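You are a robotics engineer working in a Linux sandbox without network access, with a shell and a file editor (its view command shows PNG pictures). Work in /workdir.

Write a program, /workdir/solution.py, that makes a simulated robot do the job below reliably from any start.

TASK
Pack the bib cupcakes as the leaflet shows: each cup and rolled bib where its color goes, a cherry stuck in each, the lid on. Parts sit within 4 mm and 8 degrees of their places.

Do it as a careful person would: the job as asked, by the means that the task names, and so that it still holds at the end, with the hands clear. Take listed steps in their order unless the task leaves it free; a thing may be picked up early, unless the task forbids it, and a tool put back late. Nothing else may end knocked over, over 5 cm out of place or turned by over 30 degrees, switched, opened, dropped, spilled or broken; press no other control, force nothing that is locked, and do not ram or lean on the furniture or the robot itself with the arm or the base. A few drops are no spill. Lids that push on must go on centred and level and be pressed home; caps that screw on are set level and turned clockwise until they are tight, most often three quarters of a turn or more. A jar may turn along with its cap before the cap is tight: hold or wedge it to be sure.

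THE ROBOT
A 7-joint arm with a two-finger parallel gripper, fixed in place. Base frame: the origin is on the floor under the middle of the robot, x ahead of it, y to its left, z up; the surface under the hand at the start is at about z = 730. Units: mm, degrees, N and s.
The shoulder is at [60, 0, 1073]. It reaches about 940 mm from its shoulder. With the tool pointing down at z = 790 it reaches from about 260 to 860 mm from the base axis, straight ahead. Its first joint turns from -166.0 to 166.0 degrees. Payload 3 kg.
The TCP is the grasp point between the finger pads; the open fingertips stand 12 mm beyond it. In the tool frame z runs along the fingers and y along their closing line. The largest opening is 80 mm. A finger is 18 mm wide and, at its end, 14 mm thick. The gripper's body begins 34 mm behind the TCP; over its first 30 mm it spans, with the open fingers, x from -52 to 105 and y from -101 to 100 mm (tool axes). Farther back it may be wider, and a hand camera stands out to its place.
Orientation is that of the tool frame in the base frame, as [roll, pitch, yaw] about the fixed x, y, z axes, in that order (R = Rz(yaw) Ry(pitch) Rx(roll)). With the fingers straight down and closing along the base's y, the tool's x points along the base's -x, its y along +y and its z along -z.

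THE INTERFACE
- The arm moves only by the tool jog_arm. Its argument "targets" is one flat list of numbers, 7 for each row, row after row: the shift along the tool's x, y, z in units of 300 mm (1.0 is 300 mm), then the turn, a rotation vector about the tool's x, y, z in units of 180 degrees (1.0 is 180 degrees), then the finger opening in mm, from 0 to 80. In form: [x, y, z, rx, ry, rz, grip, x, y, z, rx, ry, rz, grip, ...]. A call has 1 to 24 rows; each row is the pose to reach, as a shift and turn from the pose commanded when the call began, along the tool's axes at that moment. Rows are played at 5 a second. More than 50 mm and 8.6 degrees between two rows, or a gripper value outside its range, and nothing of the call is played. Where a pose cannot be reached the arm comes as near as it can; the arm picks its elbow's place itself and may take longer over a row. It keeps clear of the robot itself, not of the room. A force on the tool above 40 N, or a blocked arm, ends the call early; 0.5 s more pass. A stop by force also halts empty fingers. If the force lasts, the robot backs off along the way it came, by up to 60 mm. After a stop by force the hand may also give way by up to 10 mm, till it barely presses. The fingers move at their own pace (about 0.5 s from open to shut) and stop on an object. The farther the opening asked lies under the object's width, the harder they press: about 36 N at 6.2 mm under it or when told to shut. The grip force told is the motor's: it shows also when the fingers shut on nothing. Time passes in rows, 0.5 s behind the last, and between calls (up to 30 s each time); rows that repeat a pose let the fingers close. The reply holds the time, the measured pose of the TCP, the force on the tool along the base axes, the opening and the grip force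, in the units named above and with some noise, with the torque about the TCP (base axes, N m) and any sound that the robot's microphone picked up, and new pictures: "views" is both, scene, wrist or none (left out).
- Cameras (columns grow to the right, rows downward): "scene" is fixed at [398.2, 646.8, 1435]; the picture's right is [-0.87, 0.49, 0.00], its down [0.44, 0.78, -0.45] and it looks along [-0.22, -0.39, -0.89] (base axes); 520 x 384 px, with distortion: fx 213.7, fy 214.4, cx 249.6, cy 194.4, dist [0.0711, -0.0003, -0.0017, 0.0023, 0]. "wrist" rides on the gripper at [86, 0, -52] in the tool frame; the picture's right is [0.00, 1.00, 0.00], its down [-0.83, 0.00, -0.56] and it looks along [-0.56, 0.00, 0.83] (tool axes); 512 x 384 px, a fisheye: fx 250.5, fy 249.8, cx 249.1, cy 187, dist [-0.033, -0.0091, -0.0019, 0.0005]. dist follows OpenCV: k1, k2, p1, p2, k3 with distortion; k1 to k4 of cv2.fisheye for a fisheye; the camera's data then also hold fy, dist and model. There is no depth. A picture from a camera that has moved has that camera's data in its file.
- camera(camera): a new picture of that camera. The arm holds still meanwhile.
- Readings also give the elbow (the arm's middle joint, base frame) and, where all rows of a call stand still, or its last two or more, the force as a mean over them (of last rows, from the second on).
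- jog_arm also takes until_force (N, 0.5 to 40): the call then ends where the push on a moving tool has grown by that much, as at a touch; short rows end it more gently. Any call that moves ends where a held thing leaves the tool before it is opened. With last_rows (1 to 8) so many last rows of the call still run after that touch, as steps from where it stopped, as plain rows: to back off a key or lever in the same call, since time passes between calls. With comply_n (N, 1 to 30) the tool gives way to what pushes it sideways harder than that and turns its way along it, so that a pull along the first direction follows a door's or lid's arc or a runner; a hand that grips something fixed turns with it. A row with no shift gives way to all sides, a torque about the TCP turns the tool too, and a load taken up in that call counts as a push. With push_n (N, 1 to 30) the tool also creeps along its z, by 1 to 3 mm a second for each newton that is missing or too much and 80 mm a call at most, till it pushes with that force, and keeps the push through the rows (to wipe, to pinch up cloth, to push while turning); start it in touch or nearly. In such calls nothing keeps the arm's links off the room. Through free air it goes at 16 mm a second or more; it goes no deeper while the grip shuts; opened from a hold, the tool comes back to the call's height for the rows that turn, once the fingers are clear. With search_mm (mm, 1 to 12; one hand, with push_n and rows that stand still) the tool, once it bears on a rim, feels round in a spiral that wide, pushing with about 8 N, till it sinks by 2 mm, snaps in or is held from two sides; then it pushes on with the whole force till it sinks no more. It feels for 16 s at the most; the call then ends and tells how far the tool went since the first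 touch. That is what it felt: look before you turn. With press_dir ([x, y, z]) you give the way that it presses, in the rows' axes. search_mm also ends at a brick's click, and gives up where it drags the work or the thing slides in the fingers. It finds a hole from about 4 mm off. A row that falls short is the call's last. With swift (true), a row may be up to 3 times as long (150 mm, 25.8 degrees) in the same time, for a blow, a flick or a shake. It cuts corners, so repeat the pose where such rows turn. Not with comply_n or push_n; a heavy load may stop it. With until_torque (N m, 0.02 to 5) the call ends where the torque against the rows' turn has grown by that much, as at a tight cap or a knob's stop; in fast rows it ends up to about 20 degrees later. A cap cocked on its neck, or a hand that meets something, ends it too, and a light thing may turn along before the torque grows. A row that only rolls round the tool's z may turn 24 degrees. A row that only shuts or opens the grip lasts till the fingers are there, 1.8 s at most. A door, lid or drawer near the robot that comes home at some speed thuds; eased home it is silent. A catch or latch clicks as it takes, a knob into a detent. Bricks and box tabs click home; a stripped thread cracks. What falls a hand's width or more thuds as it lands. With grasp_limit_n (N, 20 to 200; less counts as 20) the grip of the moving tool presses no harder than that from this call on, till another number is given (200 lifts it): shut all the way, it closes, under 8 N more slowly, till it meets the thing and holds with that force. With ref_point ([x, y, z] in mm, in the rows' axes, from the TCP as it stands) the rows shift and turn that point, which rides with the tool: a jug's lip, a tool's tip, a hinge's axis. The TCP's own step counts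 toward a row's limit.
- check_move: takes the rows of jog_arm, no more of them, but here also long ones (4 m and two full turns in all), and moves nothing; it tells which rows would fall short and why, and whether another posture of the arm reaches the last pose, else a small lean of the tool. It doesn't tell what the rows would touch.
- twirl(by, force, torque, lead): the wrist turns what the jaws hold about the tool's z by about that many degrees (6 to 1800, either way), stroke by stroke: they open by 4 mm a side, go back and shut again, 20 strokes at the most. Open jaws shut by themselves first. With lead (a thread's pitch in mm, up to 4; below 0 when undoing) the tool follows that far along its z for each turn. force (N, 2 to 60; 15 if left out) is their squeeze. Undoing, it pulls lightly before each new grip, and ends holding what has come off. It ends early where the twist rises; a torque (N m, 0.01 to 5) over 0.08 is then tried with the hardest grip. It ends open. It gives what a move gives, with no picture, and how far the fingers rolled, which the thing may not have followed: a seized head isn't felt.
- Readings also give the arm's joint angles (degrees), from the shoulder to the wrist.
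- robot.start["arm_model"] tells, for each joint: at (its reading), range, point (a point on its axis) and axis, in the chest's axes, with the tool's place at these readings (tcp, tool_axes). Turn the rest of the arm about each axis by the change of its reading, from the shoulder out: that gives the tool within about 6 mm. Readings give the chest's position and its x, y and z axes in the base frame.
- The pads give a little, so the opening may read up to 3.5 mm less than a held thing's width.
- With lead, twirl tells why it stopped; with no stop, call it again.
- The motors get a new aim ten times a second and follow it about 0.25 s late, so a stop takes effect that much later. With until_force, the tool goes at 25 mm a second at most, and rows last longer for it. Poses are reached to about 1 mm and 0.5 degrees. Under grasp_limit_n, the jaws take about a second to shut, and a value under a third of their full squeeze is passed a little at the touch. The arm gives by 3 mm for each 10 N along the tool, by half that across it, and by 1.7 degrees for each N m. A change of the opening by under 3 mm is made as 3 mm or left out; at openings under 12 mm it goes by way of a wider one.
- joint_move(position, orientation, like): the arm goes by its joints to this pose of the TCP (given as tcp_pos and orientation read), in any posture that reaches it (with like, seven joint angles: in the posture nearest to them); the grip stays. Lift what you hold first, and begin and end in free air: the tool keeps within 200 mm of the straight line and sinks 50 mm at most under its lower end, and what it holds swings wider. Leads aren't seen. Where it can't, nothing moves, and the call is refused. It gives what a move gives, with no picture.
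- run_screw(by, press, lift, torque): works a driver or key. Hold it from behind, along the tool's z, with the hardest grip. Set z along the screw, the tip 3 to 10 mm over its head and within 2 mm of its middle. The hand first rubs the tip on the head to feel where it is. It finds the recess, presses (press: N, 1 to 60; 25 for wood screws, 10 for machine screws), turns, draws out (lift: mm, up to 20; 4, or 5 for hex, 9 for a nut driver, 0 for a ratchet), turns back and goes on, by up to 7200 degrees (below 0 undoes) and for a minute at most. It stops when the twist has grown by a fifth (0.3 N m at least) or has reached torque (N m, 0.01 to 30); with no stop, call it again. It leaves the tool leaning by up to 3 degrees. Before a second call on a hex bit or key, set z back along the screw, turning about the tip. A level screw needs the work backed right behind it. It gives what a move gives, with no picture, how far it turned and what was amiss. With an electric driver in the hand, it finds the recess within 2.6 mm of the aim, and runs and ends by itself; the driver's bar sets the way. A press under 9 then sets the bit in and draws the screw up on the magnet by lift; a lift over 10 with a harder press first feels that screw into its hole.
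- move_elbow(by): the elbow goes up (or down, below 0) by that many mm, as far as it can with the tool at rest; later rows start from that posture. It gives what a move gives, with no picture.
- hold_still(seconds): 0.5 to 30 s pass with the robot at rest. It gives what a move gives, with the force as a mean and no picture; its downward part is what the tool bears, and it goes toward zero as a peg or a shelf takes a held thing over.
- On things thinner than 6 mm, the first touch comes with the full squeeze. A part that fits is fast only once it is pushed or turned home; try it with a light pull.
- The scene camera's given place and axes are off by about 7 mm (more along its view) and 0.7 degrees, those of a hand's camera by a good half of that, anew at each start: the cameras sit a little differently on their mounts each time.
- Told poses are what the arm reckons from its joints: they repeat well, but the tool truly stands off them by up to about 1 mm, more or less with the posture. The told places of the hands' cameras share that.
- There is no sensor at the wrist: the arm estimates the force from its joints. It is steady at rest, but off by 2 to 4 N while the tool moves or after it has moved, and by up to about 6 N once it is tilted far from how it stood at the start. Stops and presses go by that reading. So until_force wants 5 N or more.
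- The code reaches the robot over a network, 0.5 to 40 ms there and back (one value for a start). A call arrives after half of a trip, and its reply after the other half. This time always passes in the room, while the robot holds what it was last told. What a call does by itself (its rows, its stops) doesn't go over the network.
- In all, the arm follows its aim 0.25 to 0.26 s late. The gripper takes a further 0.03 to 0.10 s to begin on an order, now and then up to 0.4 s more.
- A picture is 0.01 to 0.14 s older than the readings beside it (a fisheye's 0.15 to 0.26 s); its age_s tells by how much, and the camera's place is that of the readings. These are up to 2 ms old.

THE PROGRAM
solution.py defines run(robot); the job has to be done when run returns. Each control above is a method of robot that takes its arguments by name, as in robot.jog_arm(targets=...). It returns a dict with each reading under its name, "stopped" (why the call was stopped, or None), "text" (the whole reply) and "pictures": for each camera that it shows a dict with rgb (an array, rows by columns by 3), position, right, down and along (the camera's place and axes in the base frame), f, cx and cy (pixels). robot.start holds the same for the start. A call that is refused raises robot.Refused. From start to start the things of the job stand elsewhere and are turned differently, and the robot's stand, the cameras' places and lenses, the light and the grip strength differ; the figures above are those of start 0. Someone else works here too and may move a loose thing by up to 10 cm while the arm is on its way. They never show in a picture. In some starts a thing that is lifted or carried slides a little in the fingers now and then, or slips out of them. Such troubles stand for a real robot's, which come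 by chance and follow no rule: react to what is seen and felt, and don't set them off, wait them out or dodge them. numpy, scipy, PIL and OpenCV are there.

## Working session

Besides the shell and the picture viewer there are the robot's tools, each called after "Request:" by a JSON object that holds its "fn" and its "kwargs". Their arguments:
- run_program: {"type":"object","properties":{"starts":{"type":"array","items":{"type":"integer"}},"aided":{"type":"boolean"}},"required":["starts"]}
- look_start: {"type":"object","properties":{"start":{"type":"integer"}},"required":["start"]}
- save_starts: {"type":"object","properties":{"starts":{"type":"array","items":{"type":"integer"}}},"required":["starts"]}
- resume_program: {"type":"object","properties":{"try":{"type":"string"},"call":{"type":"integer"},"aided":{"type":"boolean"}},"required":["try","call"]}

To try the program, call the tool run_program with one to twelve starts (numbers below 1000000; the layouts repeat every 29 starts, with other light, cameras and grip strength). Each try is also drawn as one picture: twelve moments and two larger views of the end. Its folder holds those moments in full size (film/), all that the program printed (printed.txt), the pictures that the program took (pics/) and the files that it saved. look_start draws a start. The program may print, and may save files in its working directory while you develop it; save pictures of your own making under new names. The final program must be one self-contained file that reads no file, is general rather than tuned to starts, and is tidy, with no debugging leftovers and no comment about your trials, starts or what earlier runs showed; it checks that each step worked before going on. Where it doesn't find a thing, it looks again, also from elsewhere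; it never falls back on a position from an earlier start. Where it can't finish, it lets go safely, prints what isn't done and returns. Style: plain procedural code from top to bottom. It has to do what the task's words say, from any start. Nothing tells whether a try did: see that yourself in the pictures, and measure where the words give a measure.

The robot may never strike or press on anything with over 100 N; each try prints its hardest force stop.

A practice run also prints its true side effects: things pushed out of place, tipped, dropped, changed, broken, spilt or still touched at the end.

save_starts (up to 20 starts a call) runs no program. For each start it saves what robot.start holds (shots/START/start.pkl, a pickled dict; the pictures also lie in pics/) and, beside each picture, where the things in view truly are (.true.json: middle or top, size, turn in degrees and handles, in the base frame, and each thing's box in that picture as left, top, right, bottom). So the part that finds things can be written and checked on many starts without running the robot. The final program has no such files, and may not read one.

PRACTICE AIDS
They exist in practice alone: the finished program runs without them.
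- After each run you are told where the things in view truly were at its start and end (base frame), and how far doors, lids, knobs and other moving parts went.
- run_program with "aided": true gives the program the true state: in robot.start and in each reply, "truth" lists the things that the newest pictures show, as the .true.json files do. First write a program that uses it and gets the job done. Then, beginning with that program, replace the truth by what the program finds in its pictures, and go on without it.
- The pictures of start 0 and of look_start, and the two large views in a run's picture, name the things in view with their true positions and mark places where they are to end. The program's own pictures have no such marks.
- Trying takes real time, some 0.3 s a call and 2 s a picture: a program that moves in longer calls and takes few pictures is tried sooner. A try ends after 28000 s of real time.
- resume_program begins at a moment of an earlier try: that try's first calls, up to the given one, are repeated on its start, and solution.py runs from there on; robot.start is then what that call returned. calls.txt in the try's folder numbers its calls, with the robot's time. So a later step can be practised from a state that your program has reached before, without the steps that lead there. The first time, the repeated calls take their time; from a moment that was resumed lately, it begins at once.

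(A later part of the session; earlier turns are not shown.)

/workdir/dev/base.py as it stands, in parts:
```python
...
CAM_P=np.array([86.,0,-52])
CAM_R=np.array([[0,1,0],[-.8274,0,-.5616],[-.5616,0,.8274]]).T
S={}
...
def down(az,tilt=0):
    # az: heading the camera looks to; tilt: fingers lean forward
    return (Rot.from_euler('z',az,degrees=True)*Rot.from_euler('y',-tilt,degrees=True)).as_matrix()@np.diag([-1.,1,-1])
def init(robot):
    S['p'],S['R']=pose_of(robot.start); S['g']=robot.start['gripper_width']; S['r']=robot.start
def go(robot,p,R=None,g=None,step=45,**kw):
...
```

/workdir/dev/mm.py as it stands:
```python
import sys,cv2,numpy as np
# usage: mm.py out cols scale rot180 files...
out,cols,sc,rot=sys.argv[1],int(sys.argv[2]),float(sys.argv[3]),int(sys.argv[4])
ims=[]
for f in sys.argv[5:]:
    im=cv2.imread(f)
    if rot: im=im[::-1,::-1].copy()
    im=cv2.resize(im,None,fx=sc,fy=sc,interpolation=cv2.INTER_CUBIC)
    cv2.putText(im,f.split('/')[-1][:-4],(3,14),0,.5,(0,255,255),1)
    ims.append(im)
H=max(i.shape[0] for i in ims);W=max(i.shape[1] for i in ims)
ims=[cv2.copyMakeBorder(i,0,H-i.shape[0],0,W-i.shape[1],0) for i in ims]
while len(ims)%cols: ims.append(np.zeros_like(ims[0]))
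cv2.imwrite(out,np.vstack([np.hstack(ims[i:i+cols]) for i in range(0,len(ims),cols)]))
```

View /workdir/dev/b.png

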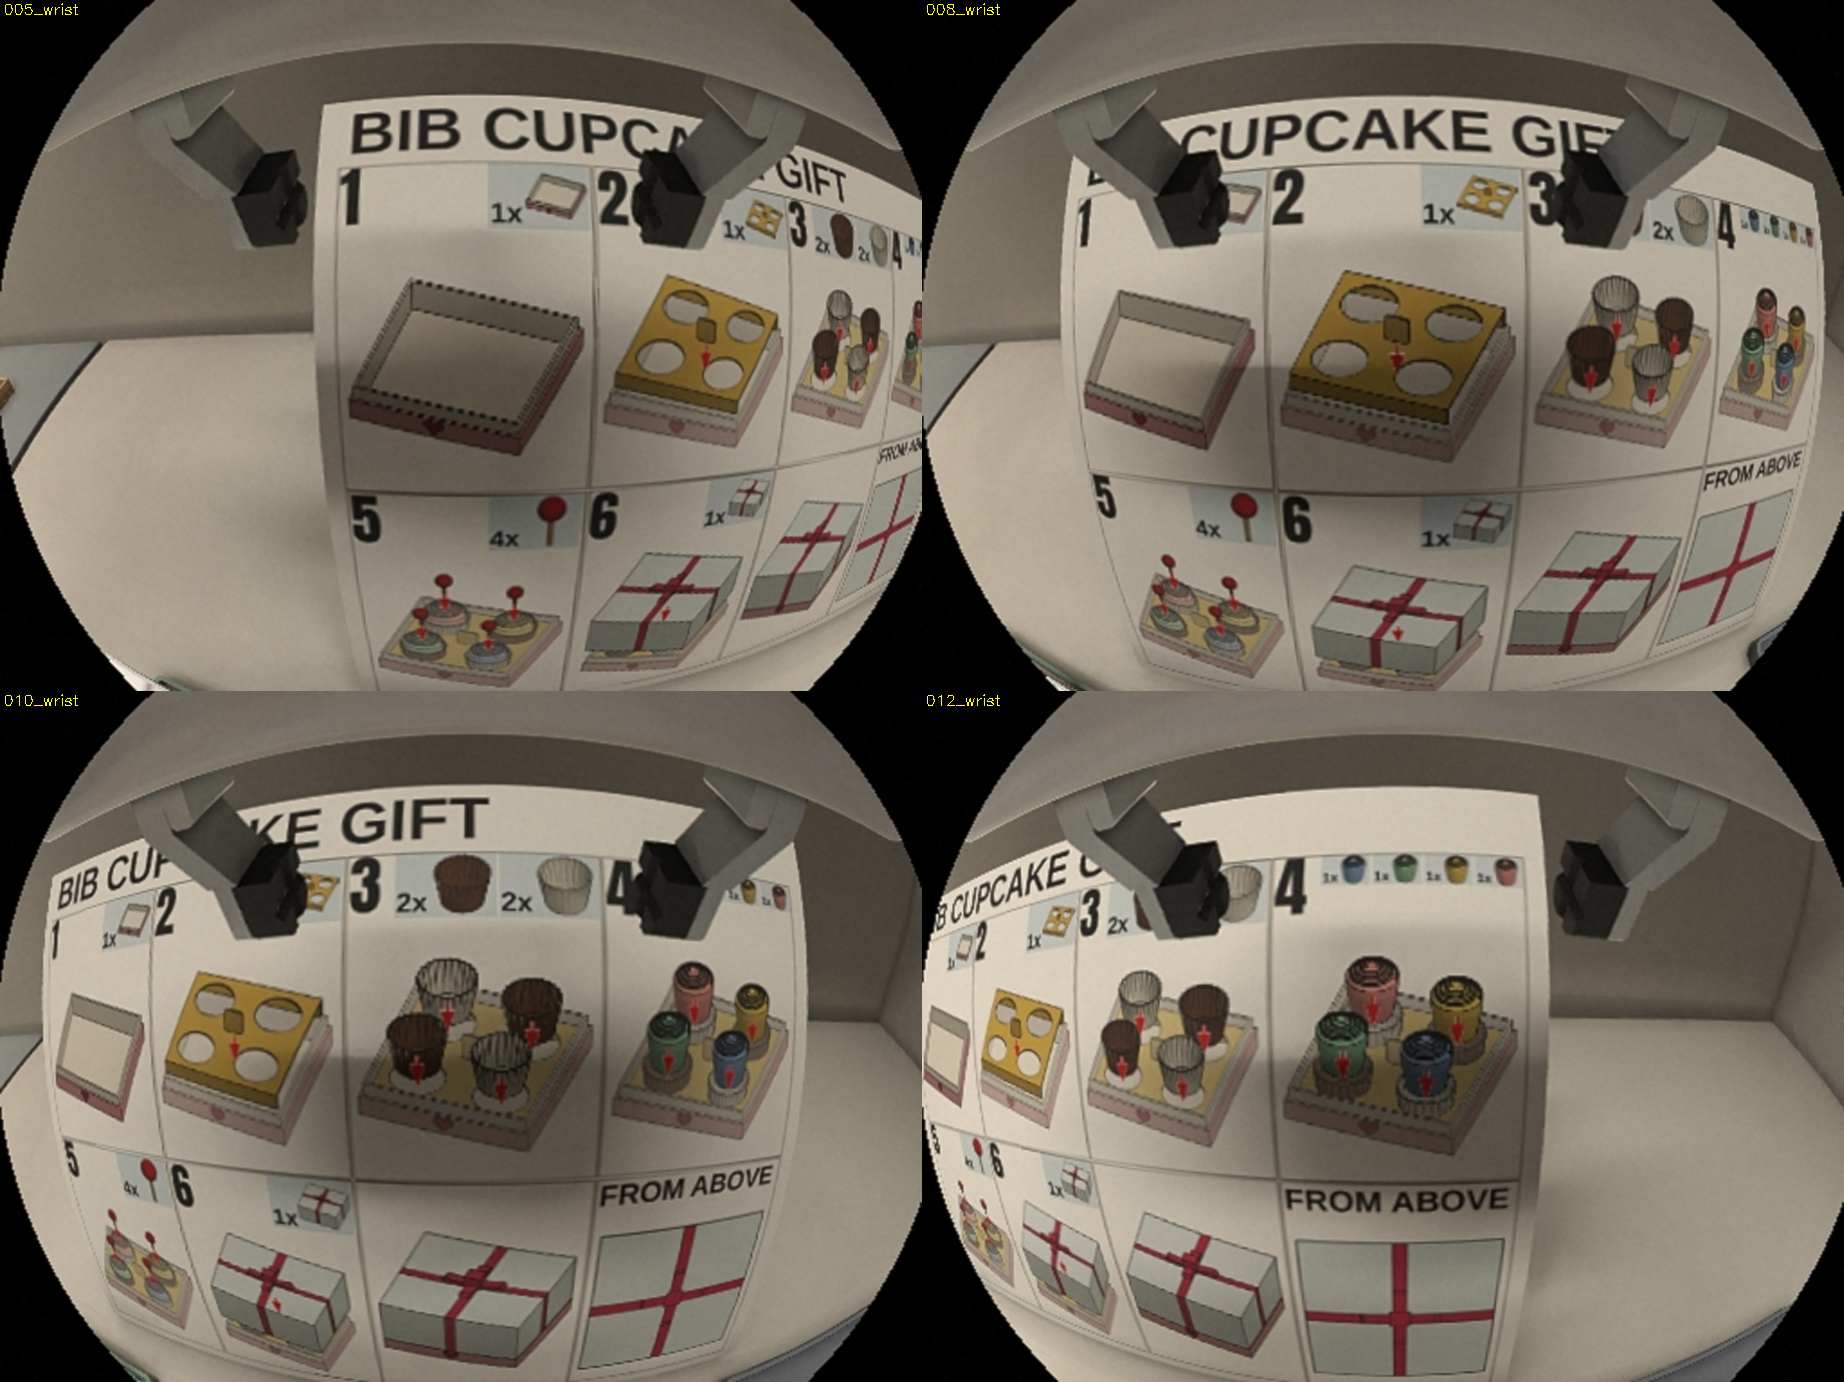

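View /workdir/dev/c.png

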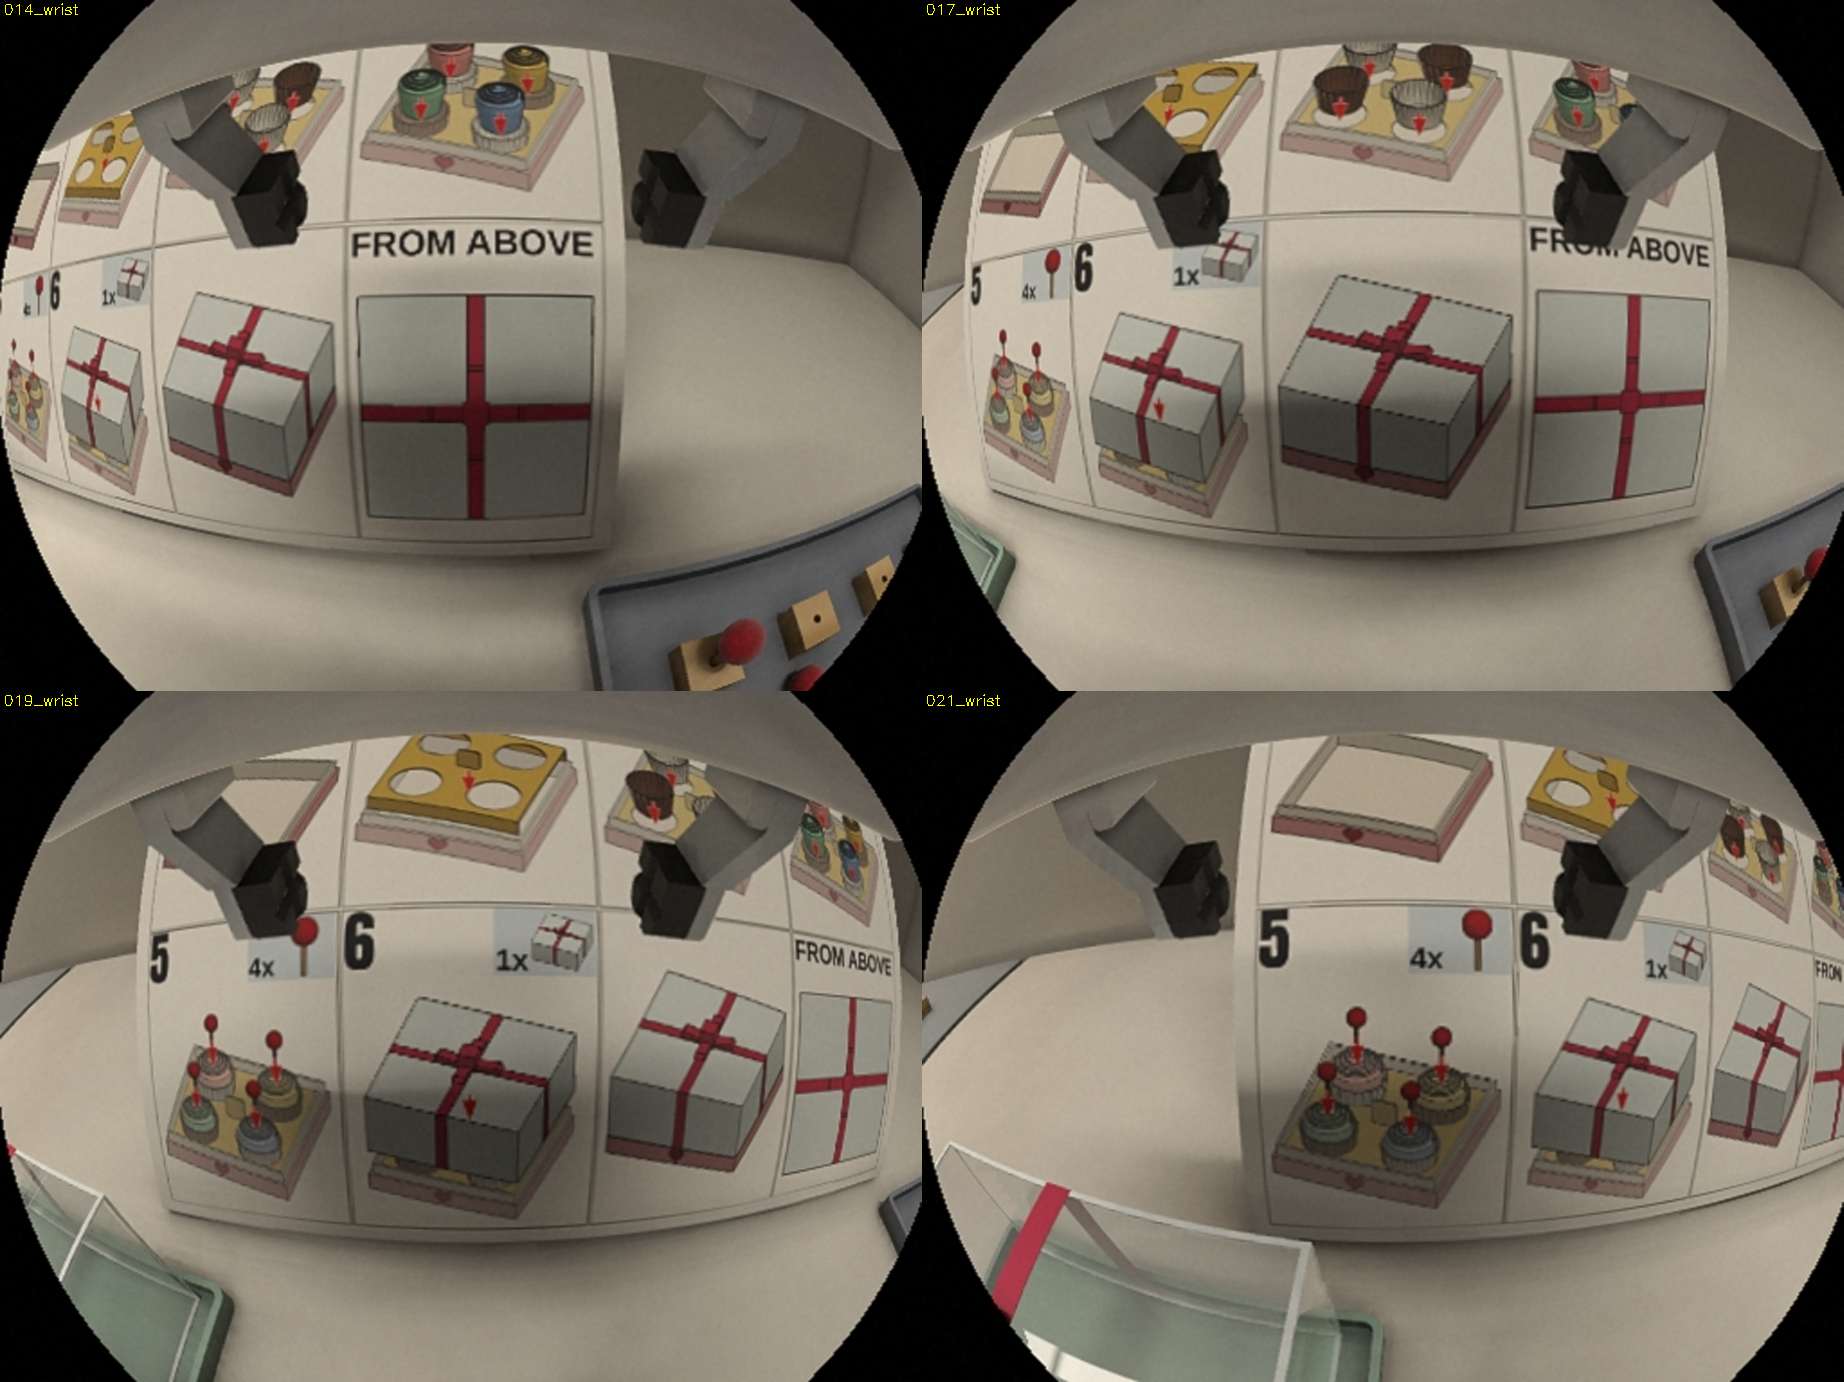

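View /workdir/dev/d.png

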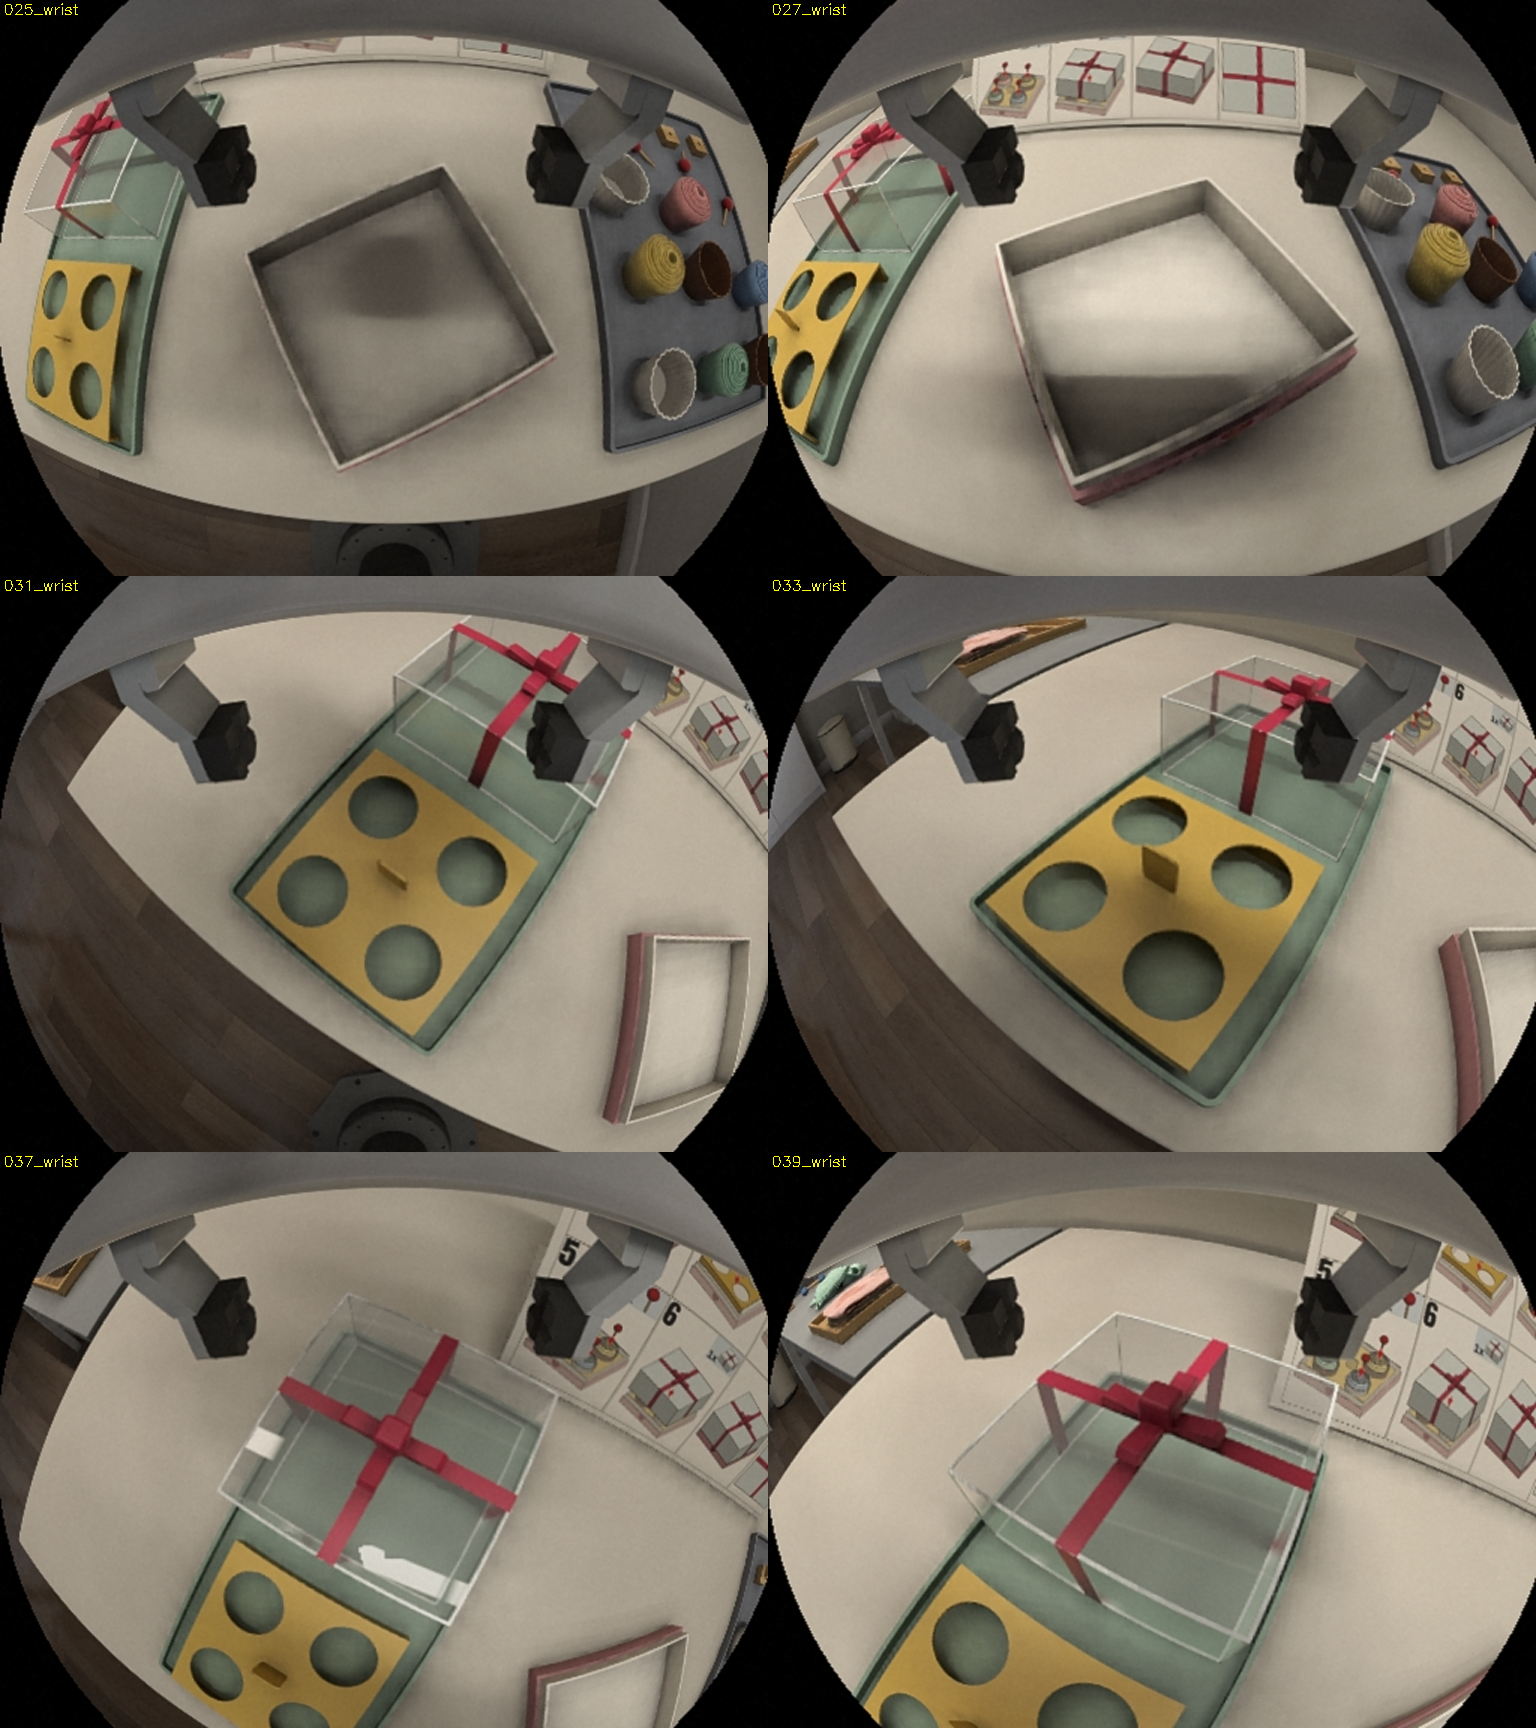

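View /workdir/runs/004_start14/film.png

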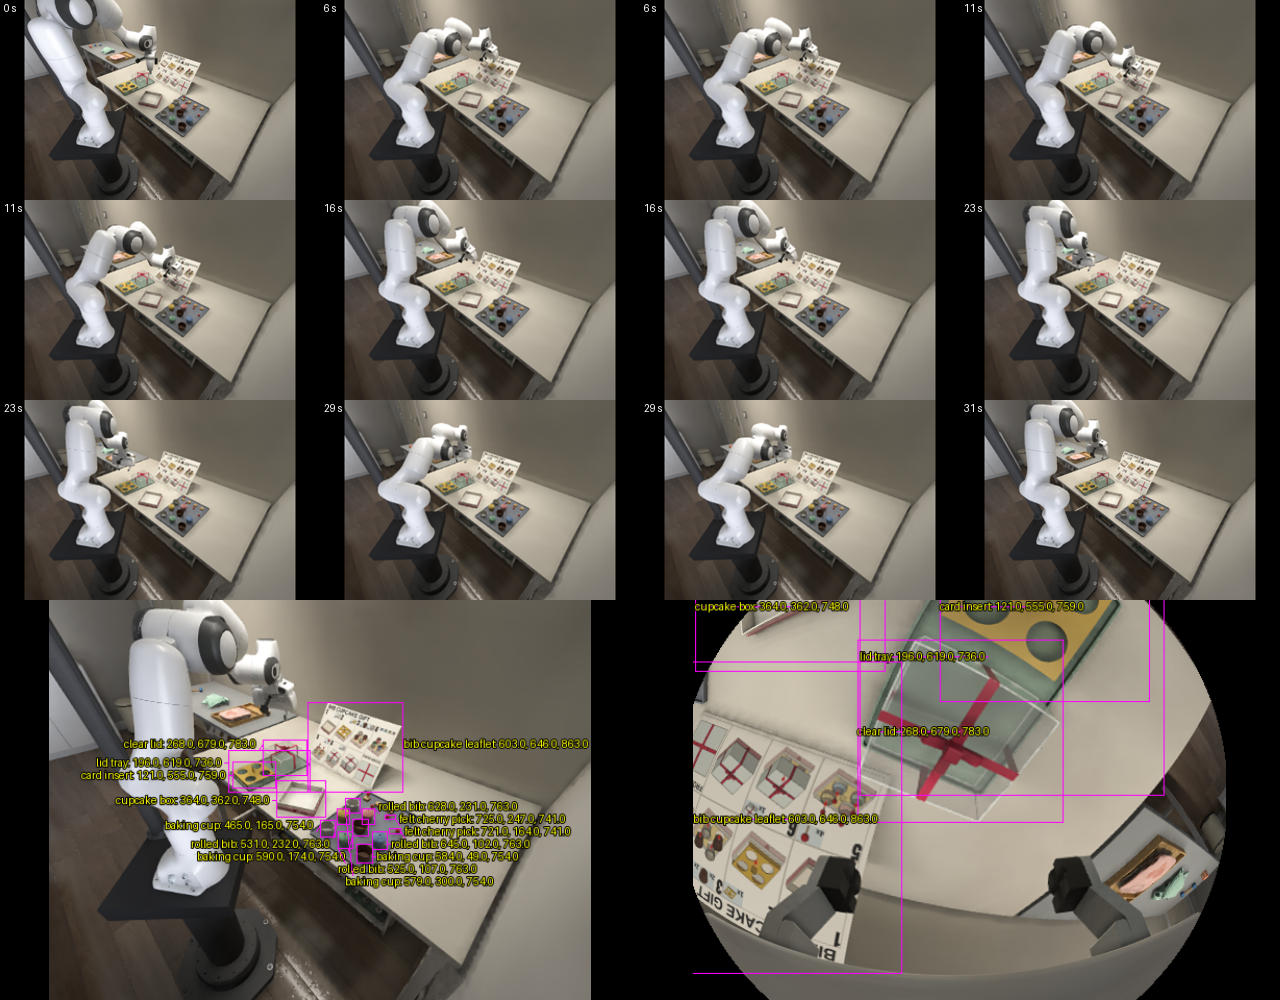

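```bash
cd /workdir
cat dev/base.py > solution.py; cat >> solution.py <<'E'
import pickle
LOG=[]
def view(robot,pt,dist,az,tilt,tag=''):
    R=down(az,tilt); along=R@CAM_R[:,2]
    p=np.array(pt)-along*dist-R@CAM_P
    cur=S.get('az',0)
    while abs(az-cur)>100:
        cur+=np.sign(az-cur)*90; go(robot,S['p'],down(cur))
    S['az']=az
    go(robot,p,R); r=go(robot,p,R); print(len(LOG),tag,np.round(p),r['tcp_pos'],r['orientation'],r['joint angles'])
    c=robot.camera(camera='wrist'); LOG.append((tag,{k:v for k,v in r.items() if k!='pictures'},c['pictures']['wrist'],c['truth']))
def run(robot):
    init(robot)
    T=robot.start['truth']
    def get(n): return [np.array(t['centre']) for t in T if t['name']==n]
    go(robot,S['p']+[0,0,30])
    b=get('cupcake box')[0]; yb=[t['yaw'] for t in T if t['name']=='cupcake box'][0]
    for az in(-19,26,71,161,206):
        view(robot,b,240,az,0,'box')
    for az in(161,71,-19):
        d=np.array([np.cos(np.radians(az)),np.sin(np.radians(az)),0])
        go(robot,S['p']+[0,0,70])
        view(robot,b-d*80+[0,0,60],160,az,0,'boxside')
        view(robot,b-d*80,140,az,0,'boxside')
    go(robot,S['p']+[0,0,120])
    i=get('card insert')[0]
    for az in(-10,40,130,220): view(robot,i,230,az,0,'insert')
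    view(robot,i,140,220,0,'insert')
    go(robot,S['p']+[0,0,120])
    view(robot,i,230,130,0,'insert');view(robot,i,140,130,0,'insert')
    go(robot,S['p']+[0,0,120])
    l=get('clear lid')[0]+[0,0,40]
    for az in(130,85,40,-20):
        view(robot,l,200,az,0,'lid');view(robot,l,135,az,0,'lid')
    go(robot,S['p']+[0,0,100])
    view(robot,b+[0,0,100],250,30,0,'mid')
    for t in(get('baking cup')[0],get('rolled bib')[1],get('rolled bib')[0]):
        for az in(-45,45,135): view(robot,t+[0,0,20],140,az,0,'cup')
    for t in get('felt cherry pick'):
        view(robot,t+[0,0,0],170,100,-10,'cherry')
        view(robot,t+[0,0,0],170,20,0,'cherry')
    for g in(60,40,20,0):
        go(robot,S['p'],g=g); view(robot,b,260,45,0,'grip%d'%g)
    pickle.dump(LOG,open('log.pkl','wb'))
E
```

```text
(no output)
```

Request:
{"fn": "run_program", "kwargs": {"starts": [14], "aided": true}}

```text
start 14: the program ran to its end; ended at 154 s after 158 calls; force stops 0; side effects: none; picture: runs/005_start14/film.png
truly, at the start (base frame, mm): cupcake box middle [364.0, 362.0, 748.0], turned -19.0 degrees; card insert middle [121.0, 555.0, 759.0], turned -50.0 degrees; clear lid middle [268.0, 679.0, 783.0], turned -50.0 degrees; baking cup middle [465.0, 165.0, 754.0], turned -44.0 degrees; rolled bib middle [628.0, 231.0, 763.0], turned -137.0 degrees; felt cherry pick middle [653.0, 360.0, 757.0], turned -45.0 degrees; baking cup middle [584.0, 49.0, 754.0], turned -44.0 degrees; rolled bib middle [531.0, 232.0, 763.0], turned 26.0 degrees; felt cherry pick middle [725.0, 247.0, 741.0], turned -77.0 degrees; baking cup middle [590.0, 174.0, 754.0], turned -44.0 degrees; rolled bib middle [525.0, 107.0, 763.0], turned 96.0 degrees; felt cherry pick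 middle [721.0, 164.0, 741.0], turned 101.0 degrees; baking cup middle [579.0, 300.0, 754.0], turned -58.0 degrees; rolled bib middle [645.0, 102.0, 763.0], turned 175.0 degrees; felt cherry pick middle [667.0, 295.0, 741.0], turned -171.0 degrees; bib cupcake leaflet middle [603.0, 646.0, 863.0], turned -46.0 degrees
truly, at the end (base frame, mm): cupcake box middle [364.0, 362.0, 748.0], turned -19.0 degrees; card insert middle [121.0, 555.0, 759.0], turned -50.0 degrees; clear lid middle [268.0, 679.0, 783.0], turned -50.0 degrees; baking cup middle [465.0, 165.0, 754.0], turned -44.0 degrees; rolled bib middle [628.0, 231.0, 763.0], turned -137.0 degrees; felt cherry pick middle [653.0, 360.0, 757.0], turned -45.0 degrees; baking cup middle [584.0, 49.0, 754.0], turned -44.0 degrees; rolled bib middle [531.0, 232.0, 763.0], turned 26.0 degrees; felt cherry pick middle [725.0, 247.0, 741.0], turned -77.0 degrees; baking cup middle [590.0, 174.0, 754.0], turned -44.0 degrees; rolled bib middle [525.0, 107.0, 763.0], turned 96.0 degrees; felt cherry pick middle [721.0, 164.0, 741.0], turned 101.0 degrees; baking cup middle [579.0, 300.0, 754.0], turned -58.0 degrees; rolled bib middle [645.0, 102.0, 763.0], turned 175.0 degrees; felt cherry pick middle [667.0, 295.0, 741.0], turned -171.0 degrees; bib tray middle [619.0, 203.0, 739.0], turned -44.0 degrees
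.9, 52.4, 94.5]
26 mid [ 317.  335. 1003.] [316.8, 334.5, 1003.7] [179.9, 0.1, -149.9] [54.8, -16.6, -2.4, 147.5, -0.8, 49.0, 23.0]
27 cup [470. 160. 838.] [470.4, 159.2, 837.8] [-179.9, -0.1, 134.9] [34.6, 9.8, -12.4, 148.7, 5.6, 21.9, 62.2]
28 cup [470. 170. 838.] [470.4, 170.1, 838.3] [-179.8, -0.1, -135.0] [21.8, 9.9, 0.6, 148.0, -0.8, 22.2, -21.7]
29 cup [460. 170. 838.] [459.6, 170.1, 837.9] [-179.9, 0.0, -45.2] [8.3, 9.1, 13.7, 149.9, -5.7, 21.4, -107.7]
30 cup [536. 227. 847.] [536.1, 226.6, 847.0] [-179.9, 0.1, 134.8] [38.6, 18.8, -12.5, 131.9, 7.7, 30.0, 65.2]
31 cup [536. 237. 847.] [536.5, 237.1, 847.1] [-179.7, 0.0, -135.3] [22.9, 18.9, 3.4, 131.1, -2.7, 30.0, -16.3]
32 cup [526. 237. 847.] [525.7, 237.4, 847.0] [-180.0, -0.1, -44.9] [6.4, 19.0, 19.5, 132.7, -12.8, 29.9, -98.9]
33 cup [633. 226. 847.] [632.6, 226.2, 846.9] [179.9, 0.0, 135.2] [33.5, 30.2, -12.3, 112.7, 10.1, 38.0, 59.7]
34 cup [633. 236. 847.] [632.8, 236.6, 847.1] [-179.8, 0.0, -135.3] [19.3, 30.1, 3.3, 111.9, -3.0, 38.0, -20.3]
35 cup [623. 236. 847.] [622.6, 236.9, 847.0] [-179.8, -0.2, -44.9] [2.7, 30.7, 20.6, 113.8, -17.0, 38.2, -101.0]
36 cherry [652. 366. 846.] [651.9, 366.2, 845.9] [-179.9, -9.8, -80.0] [25.4, 44.1, 10.2, 86.8, -19.7, 55.0, -54.8]
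37 cherry [644. 357. 846.] [644.1, 356.7, 846.4] [-179.8, 0.1, -160.0] [30.8, 39.6, 0.8, 95.0, -1.0, 45.3, 12.0]
38 cherry [724. 253. 830.] [723.7, 253.0, 829.9] [179.8, -10.0, -80.0] [16.8, 47.3, 7.6, 83.6, -19.2, 53.2, -65.8]
39 cherry [716. 244. 830.] [716.0, 243.8, 830.0] [-180.0, -0.1, -159.9] [21.3, 43.8, -1.1, 90.1, 1.0, 46.2, -0.2]
40 cherry [720. 170. 830.] [720.2, 169.9, 830.6] [-180.0, -10.0, -80.0] [9.8, 41.8, 7.5, 93.8, -20.4, 47.5, -70.3]
41 cherry [712. 161. 830.] [712.5, 161.3, 829.9] [179.8, 0.0, -160.0] [15.8, 39.4, -2.1, 98.2, 2.3, 42.5, -7.6]
42 cherry [666. 301. 830.] [666.3, 301.3, 830.5] [-180.0, -10.0, -80.0] [20.6, 42.0, 9.0, 93.1, -20.5, 50.1, -58.7]
43 cherry [658. 292. 830.] [658.4, 292.1, 829.8] [-179.9, 0.1, -159.9] [26.0, 38.4, 0.1, 100.1, -0.2, 41.4, 6.1]
44 grip60 [322. 320. 911.] [321.6, 319.5, 911.3] [180.0, 0.1, -134.8] [37.3, -6.5, 13.9, 153.5, 2.8, 32.7, 3.5]
45 grip40 [322. 320. 911.] [321.6, 319.5, 911.2] [180.0, 0.1, -134.8] [37.3, -6.5, 13.9, 153.5, 2.8, 32.7, 3.5]
46 grip20 [322. 320. 911.] [321.6, 319.5, 911.2] [180.0, 0.1, -134.8] [37.3, -6.5, 13.9, 153.5, 2.8, 32.7, 3.5]
47 grip0 [322. 320. 911.] [321.6, 319.5, 911.2] [180.0, 0.1, -134.8] [37.3, -6.5, 13.9, 153.5, 2.8, 32.7, 3.5]
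```

```bash
cd /workdir; ls runs/005_start14; head -27 runs/005_start14/printed.txt | cut -c1-140; cat > dev/lm.py <<'E'
import sys,cv2,numpy as np,pickle
# usage: lm.py log out cols scale crop(x0,y0,x1,y1 in rotated image) gamma idx...
L=pickle.load(open(sys.argv[1],'rb'));out=sys.argv[2];cols=int(sys.argv[3]);sc=float(sys.argv[4]);c=[int(x) for x in sys.argv[5].split(',')];gam=float(sys.argv[6])
ims=[]
for i in map(int,sys.argv[7:]):
    im=L[i][2]['rgb'][::-1,::-1,::-1][c[1]:c[3],c[0]:c[2]].copy()
    im=(255*(im/255.)**gam).astype(np.uint8)
    im=cv2.resize(im,None,fx=sc,fy=sc,interpolation=cv2.INTER_CUBIC)
    cv2.putText(im,f'{i} {L[i][0]}',(3,14),0,.5,(0,255,255),1); ims.append(im)
while len(ims)%cols: ims.append(np.zeros_like(ims[0]))
cv2.imwrite(out,np.vstack([np.hstack(ims[i:i+cols]) for i in range(0,len(ims),cols)]))
E
L=runs/005_start14/log.pkl; python3 dev/lm.py $L dev/a.png 3 1.3 60,60,460,384 0.7 0 2 3 5 6 8 10 15 17; python3 dev/lm.py $L dev/b.png 3 2.5 160,100,360,290 0.7 19 21 23 27 28 30 31 33 34
```

```text
calls.txt
film
film.png
log.pkl
pics
printed.txt
solution.py
0 box [318. 378. 895.] [317.2, 378.3, 894.8] [-179.9, 0.0, 161.1] [51.8, 2.7, 3.9, 145.5, -0.4, 32.0, 74.9]
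1 box [320. 341. 895.] [320.7, 340.2, 894.5] [179.9, -0.1, -153.8] [48.9, -1.3, 3.6, 150.9, 0.4, 30.5, 26.0]
2 box [348. 316. 895.] [348.3, 315.8, 894.4] [-180.0, 0.1, -108.9] [46.5, -1.5, 1.1, 151.2, 0.1, 30.3, -23.6]
3 box [410. 346. 895.] [410.2, 346.1, 894.2] [-180.0, 0.0, -19.0] [40.4, 7.6, 4.2, 138.8, -1.0, 33.6, -115.7]
4 box [408. 383. 895.] [407.9, 383.2, 894.7] [179.9, 0.1, 25.8] [42.2, 11.0, 5.5, 133.8, -1.9, 35.5, -156.6]
5 boxside [443. 335. 888.] [443.1, 334.6, 888.4] [179.9, 0.0, -19.2] [39.5, 10.5, 1.6, 135.6, -0.7, 34.0, -119.2]
6 boxside [433. 338. 812.] [432.9, 338.4, 812.0] [179.9, 0.0, -19.1] [42.3, 20.6, -0.1, 136.1, -0.1, 23.4, -118.5]
7 boxside [337. 283. 888.] [336.8, 282.5, 888.2] [179.8, 0.1, -108.9] [44.6, -5.2, 1.0, 157.0, 0.7, 28.1, -26.1]
8 boxside [340. 293. 812.] [340.3, 293.3, 811.6] [179.8, 0.1, -108.9] [44.5, 10.6, 1.6, 154.5, -0.2, 14.9, -24.9]
9 boxside [285. 389. 888.] [285.2, 388.8, 888.4] [179.8, 0.0, 161.1] [48.7, 2.5, 11.1, 147.3, -0.9, 30.1, 79.5]
10 boxside [295. 386. 812.] [295.0, 385.4, 811.6] [179.8, 0.0, 161.1] [53.7, 15.2, 4.3, 146.3, -3.4, 18.4, 80.0]
11 insert [ 78. 562. 897.] [78.0, 561.9, 897.4] [-179.9, 0.3, 169.9] [69.0, 17.7, 19.2, 124.4, -9.5, 39.4, 104.9]
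12 insert [ 88. 527. 897.] [87.6, 527.2, 897.1] [179.9, -0.1, -140.1] [59.4, 13.5, 27.2, 131.6, -10.1, 36.7, 54.2]
13 insert [149. 522. 897.] [148.9, 521.8, 897.4] [179.8, -0.1, -50.3] [44.7, 15.0, 35.2, 131.0, -14.0, 37.7, -39.6]
14 insert [154. 583. 897.] [153.9, 582.4, 897.6] [179.8, -0.1, 39.9] [36.0, 29.4, 46.8, 117.1, -30.2, 46.0, -119.0]
15 insert [115. 550. 823.] [115.2, 550.3, 823.6] [179.8, -0.1, 39.9] [41.4, 33.2, 41.3, 124.1, -38.3, 36.0, -109.6]
16 insert [149. 522. 897.] [149.1, 521.9, 897.6] [-179.9, -0.1, -50.0] [41.9, 15.5, 38.0, 131.0, -15.8, 37.7, -38.5]
17 insert [116. 561. 823.] [116.4, 560.0, 822.4] [-179.9, -0.1, -50.0] [52.4, 30.3, 30.7, 123.1, -28.0, 33.5, -26.6]
18 lid [285. 659. 936.] [284.8, 658.2, 936.3] [-179.9, -0.1, -50.0] [45.7, 38.1, 31.7, 89.8, -22.4, 58.6, -46.2]
19 lid [261. 687. 883.] [261.4, 686.4, 882.6] [-179.9, -0.1, -50.0] [50.9, 45.8, 29.5, 84.7, -25.3, 56.2, -42.9]
20 lid [266. 653. 936.] [265.2, 652.5, 936.3] [180.0, -0.1, -94.9] [52.2, 34.0, 24.3, 93.6, -16.2, 56.0, -3.2]
21 lid [269. 689. 883.] [268.6, 688.6, 882.6] [-180.0, -0.1, -94.8] [56.1, 44.7, 22.1, 83.6, -18.8, 55.4, -2.0]
22 lid [248. 662. 936.] [248.3, 661.3, 936.6] [180.0, 0.2, -139.9] [60.5, 33.2, 16.3, 92.9, -10.9, 55.3, 40.4]
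23 lid [276. 686. 883.] [276.2, 685.3, 882.7] [180.0, 0.2, -139.9] [61.0, 43.1, 14.7, 84.4, -12.5, 53.9, 39.1]
24 lid [243. 688. 936.] [243.8, 688.0, 936.2] [-179.9, 0.2, 159.9] [71.0, 36.8, 5.2, 85.2, -3.9, 58.2, 97.3]
25 lid [278. 676. 883.] [277.7, 675.3, 882.4] [-179.9, 0.2, 159.9] [68.5, 40.6, 4.5, 87.3, -3.9, 52.4, 94.5]
26 mid [ 317.  335. 1003.] [316.8, 334.5, 1003.7] [179.9, 0.1, -149.9] [54.8, -16.6, -2.4, 147.5, -0.8, 49.0, 23.0]
```

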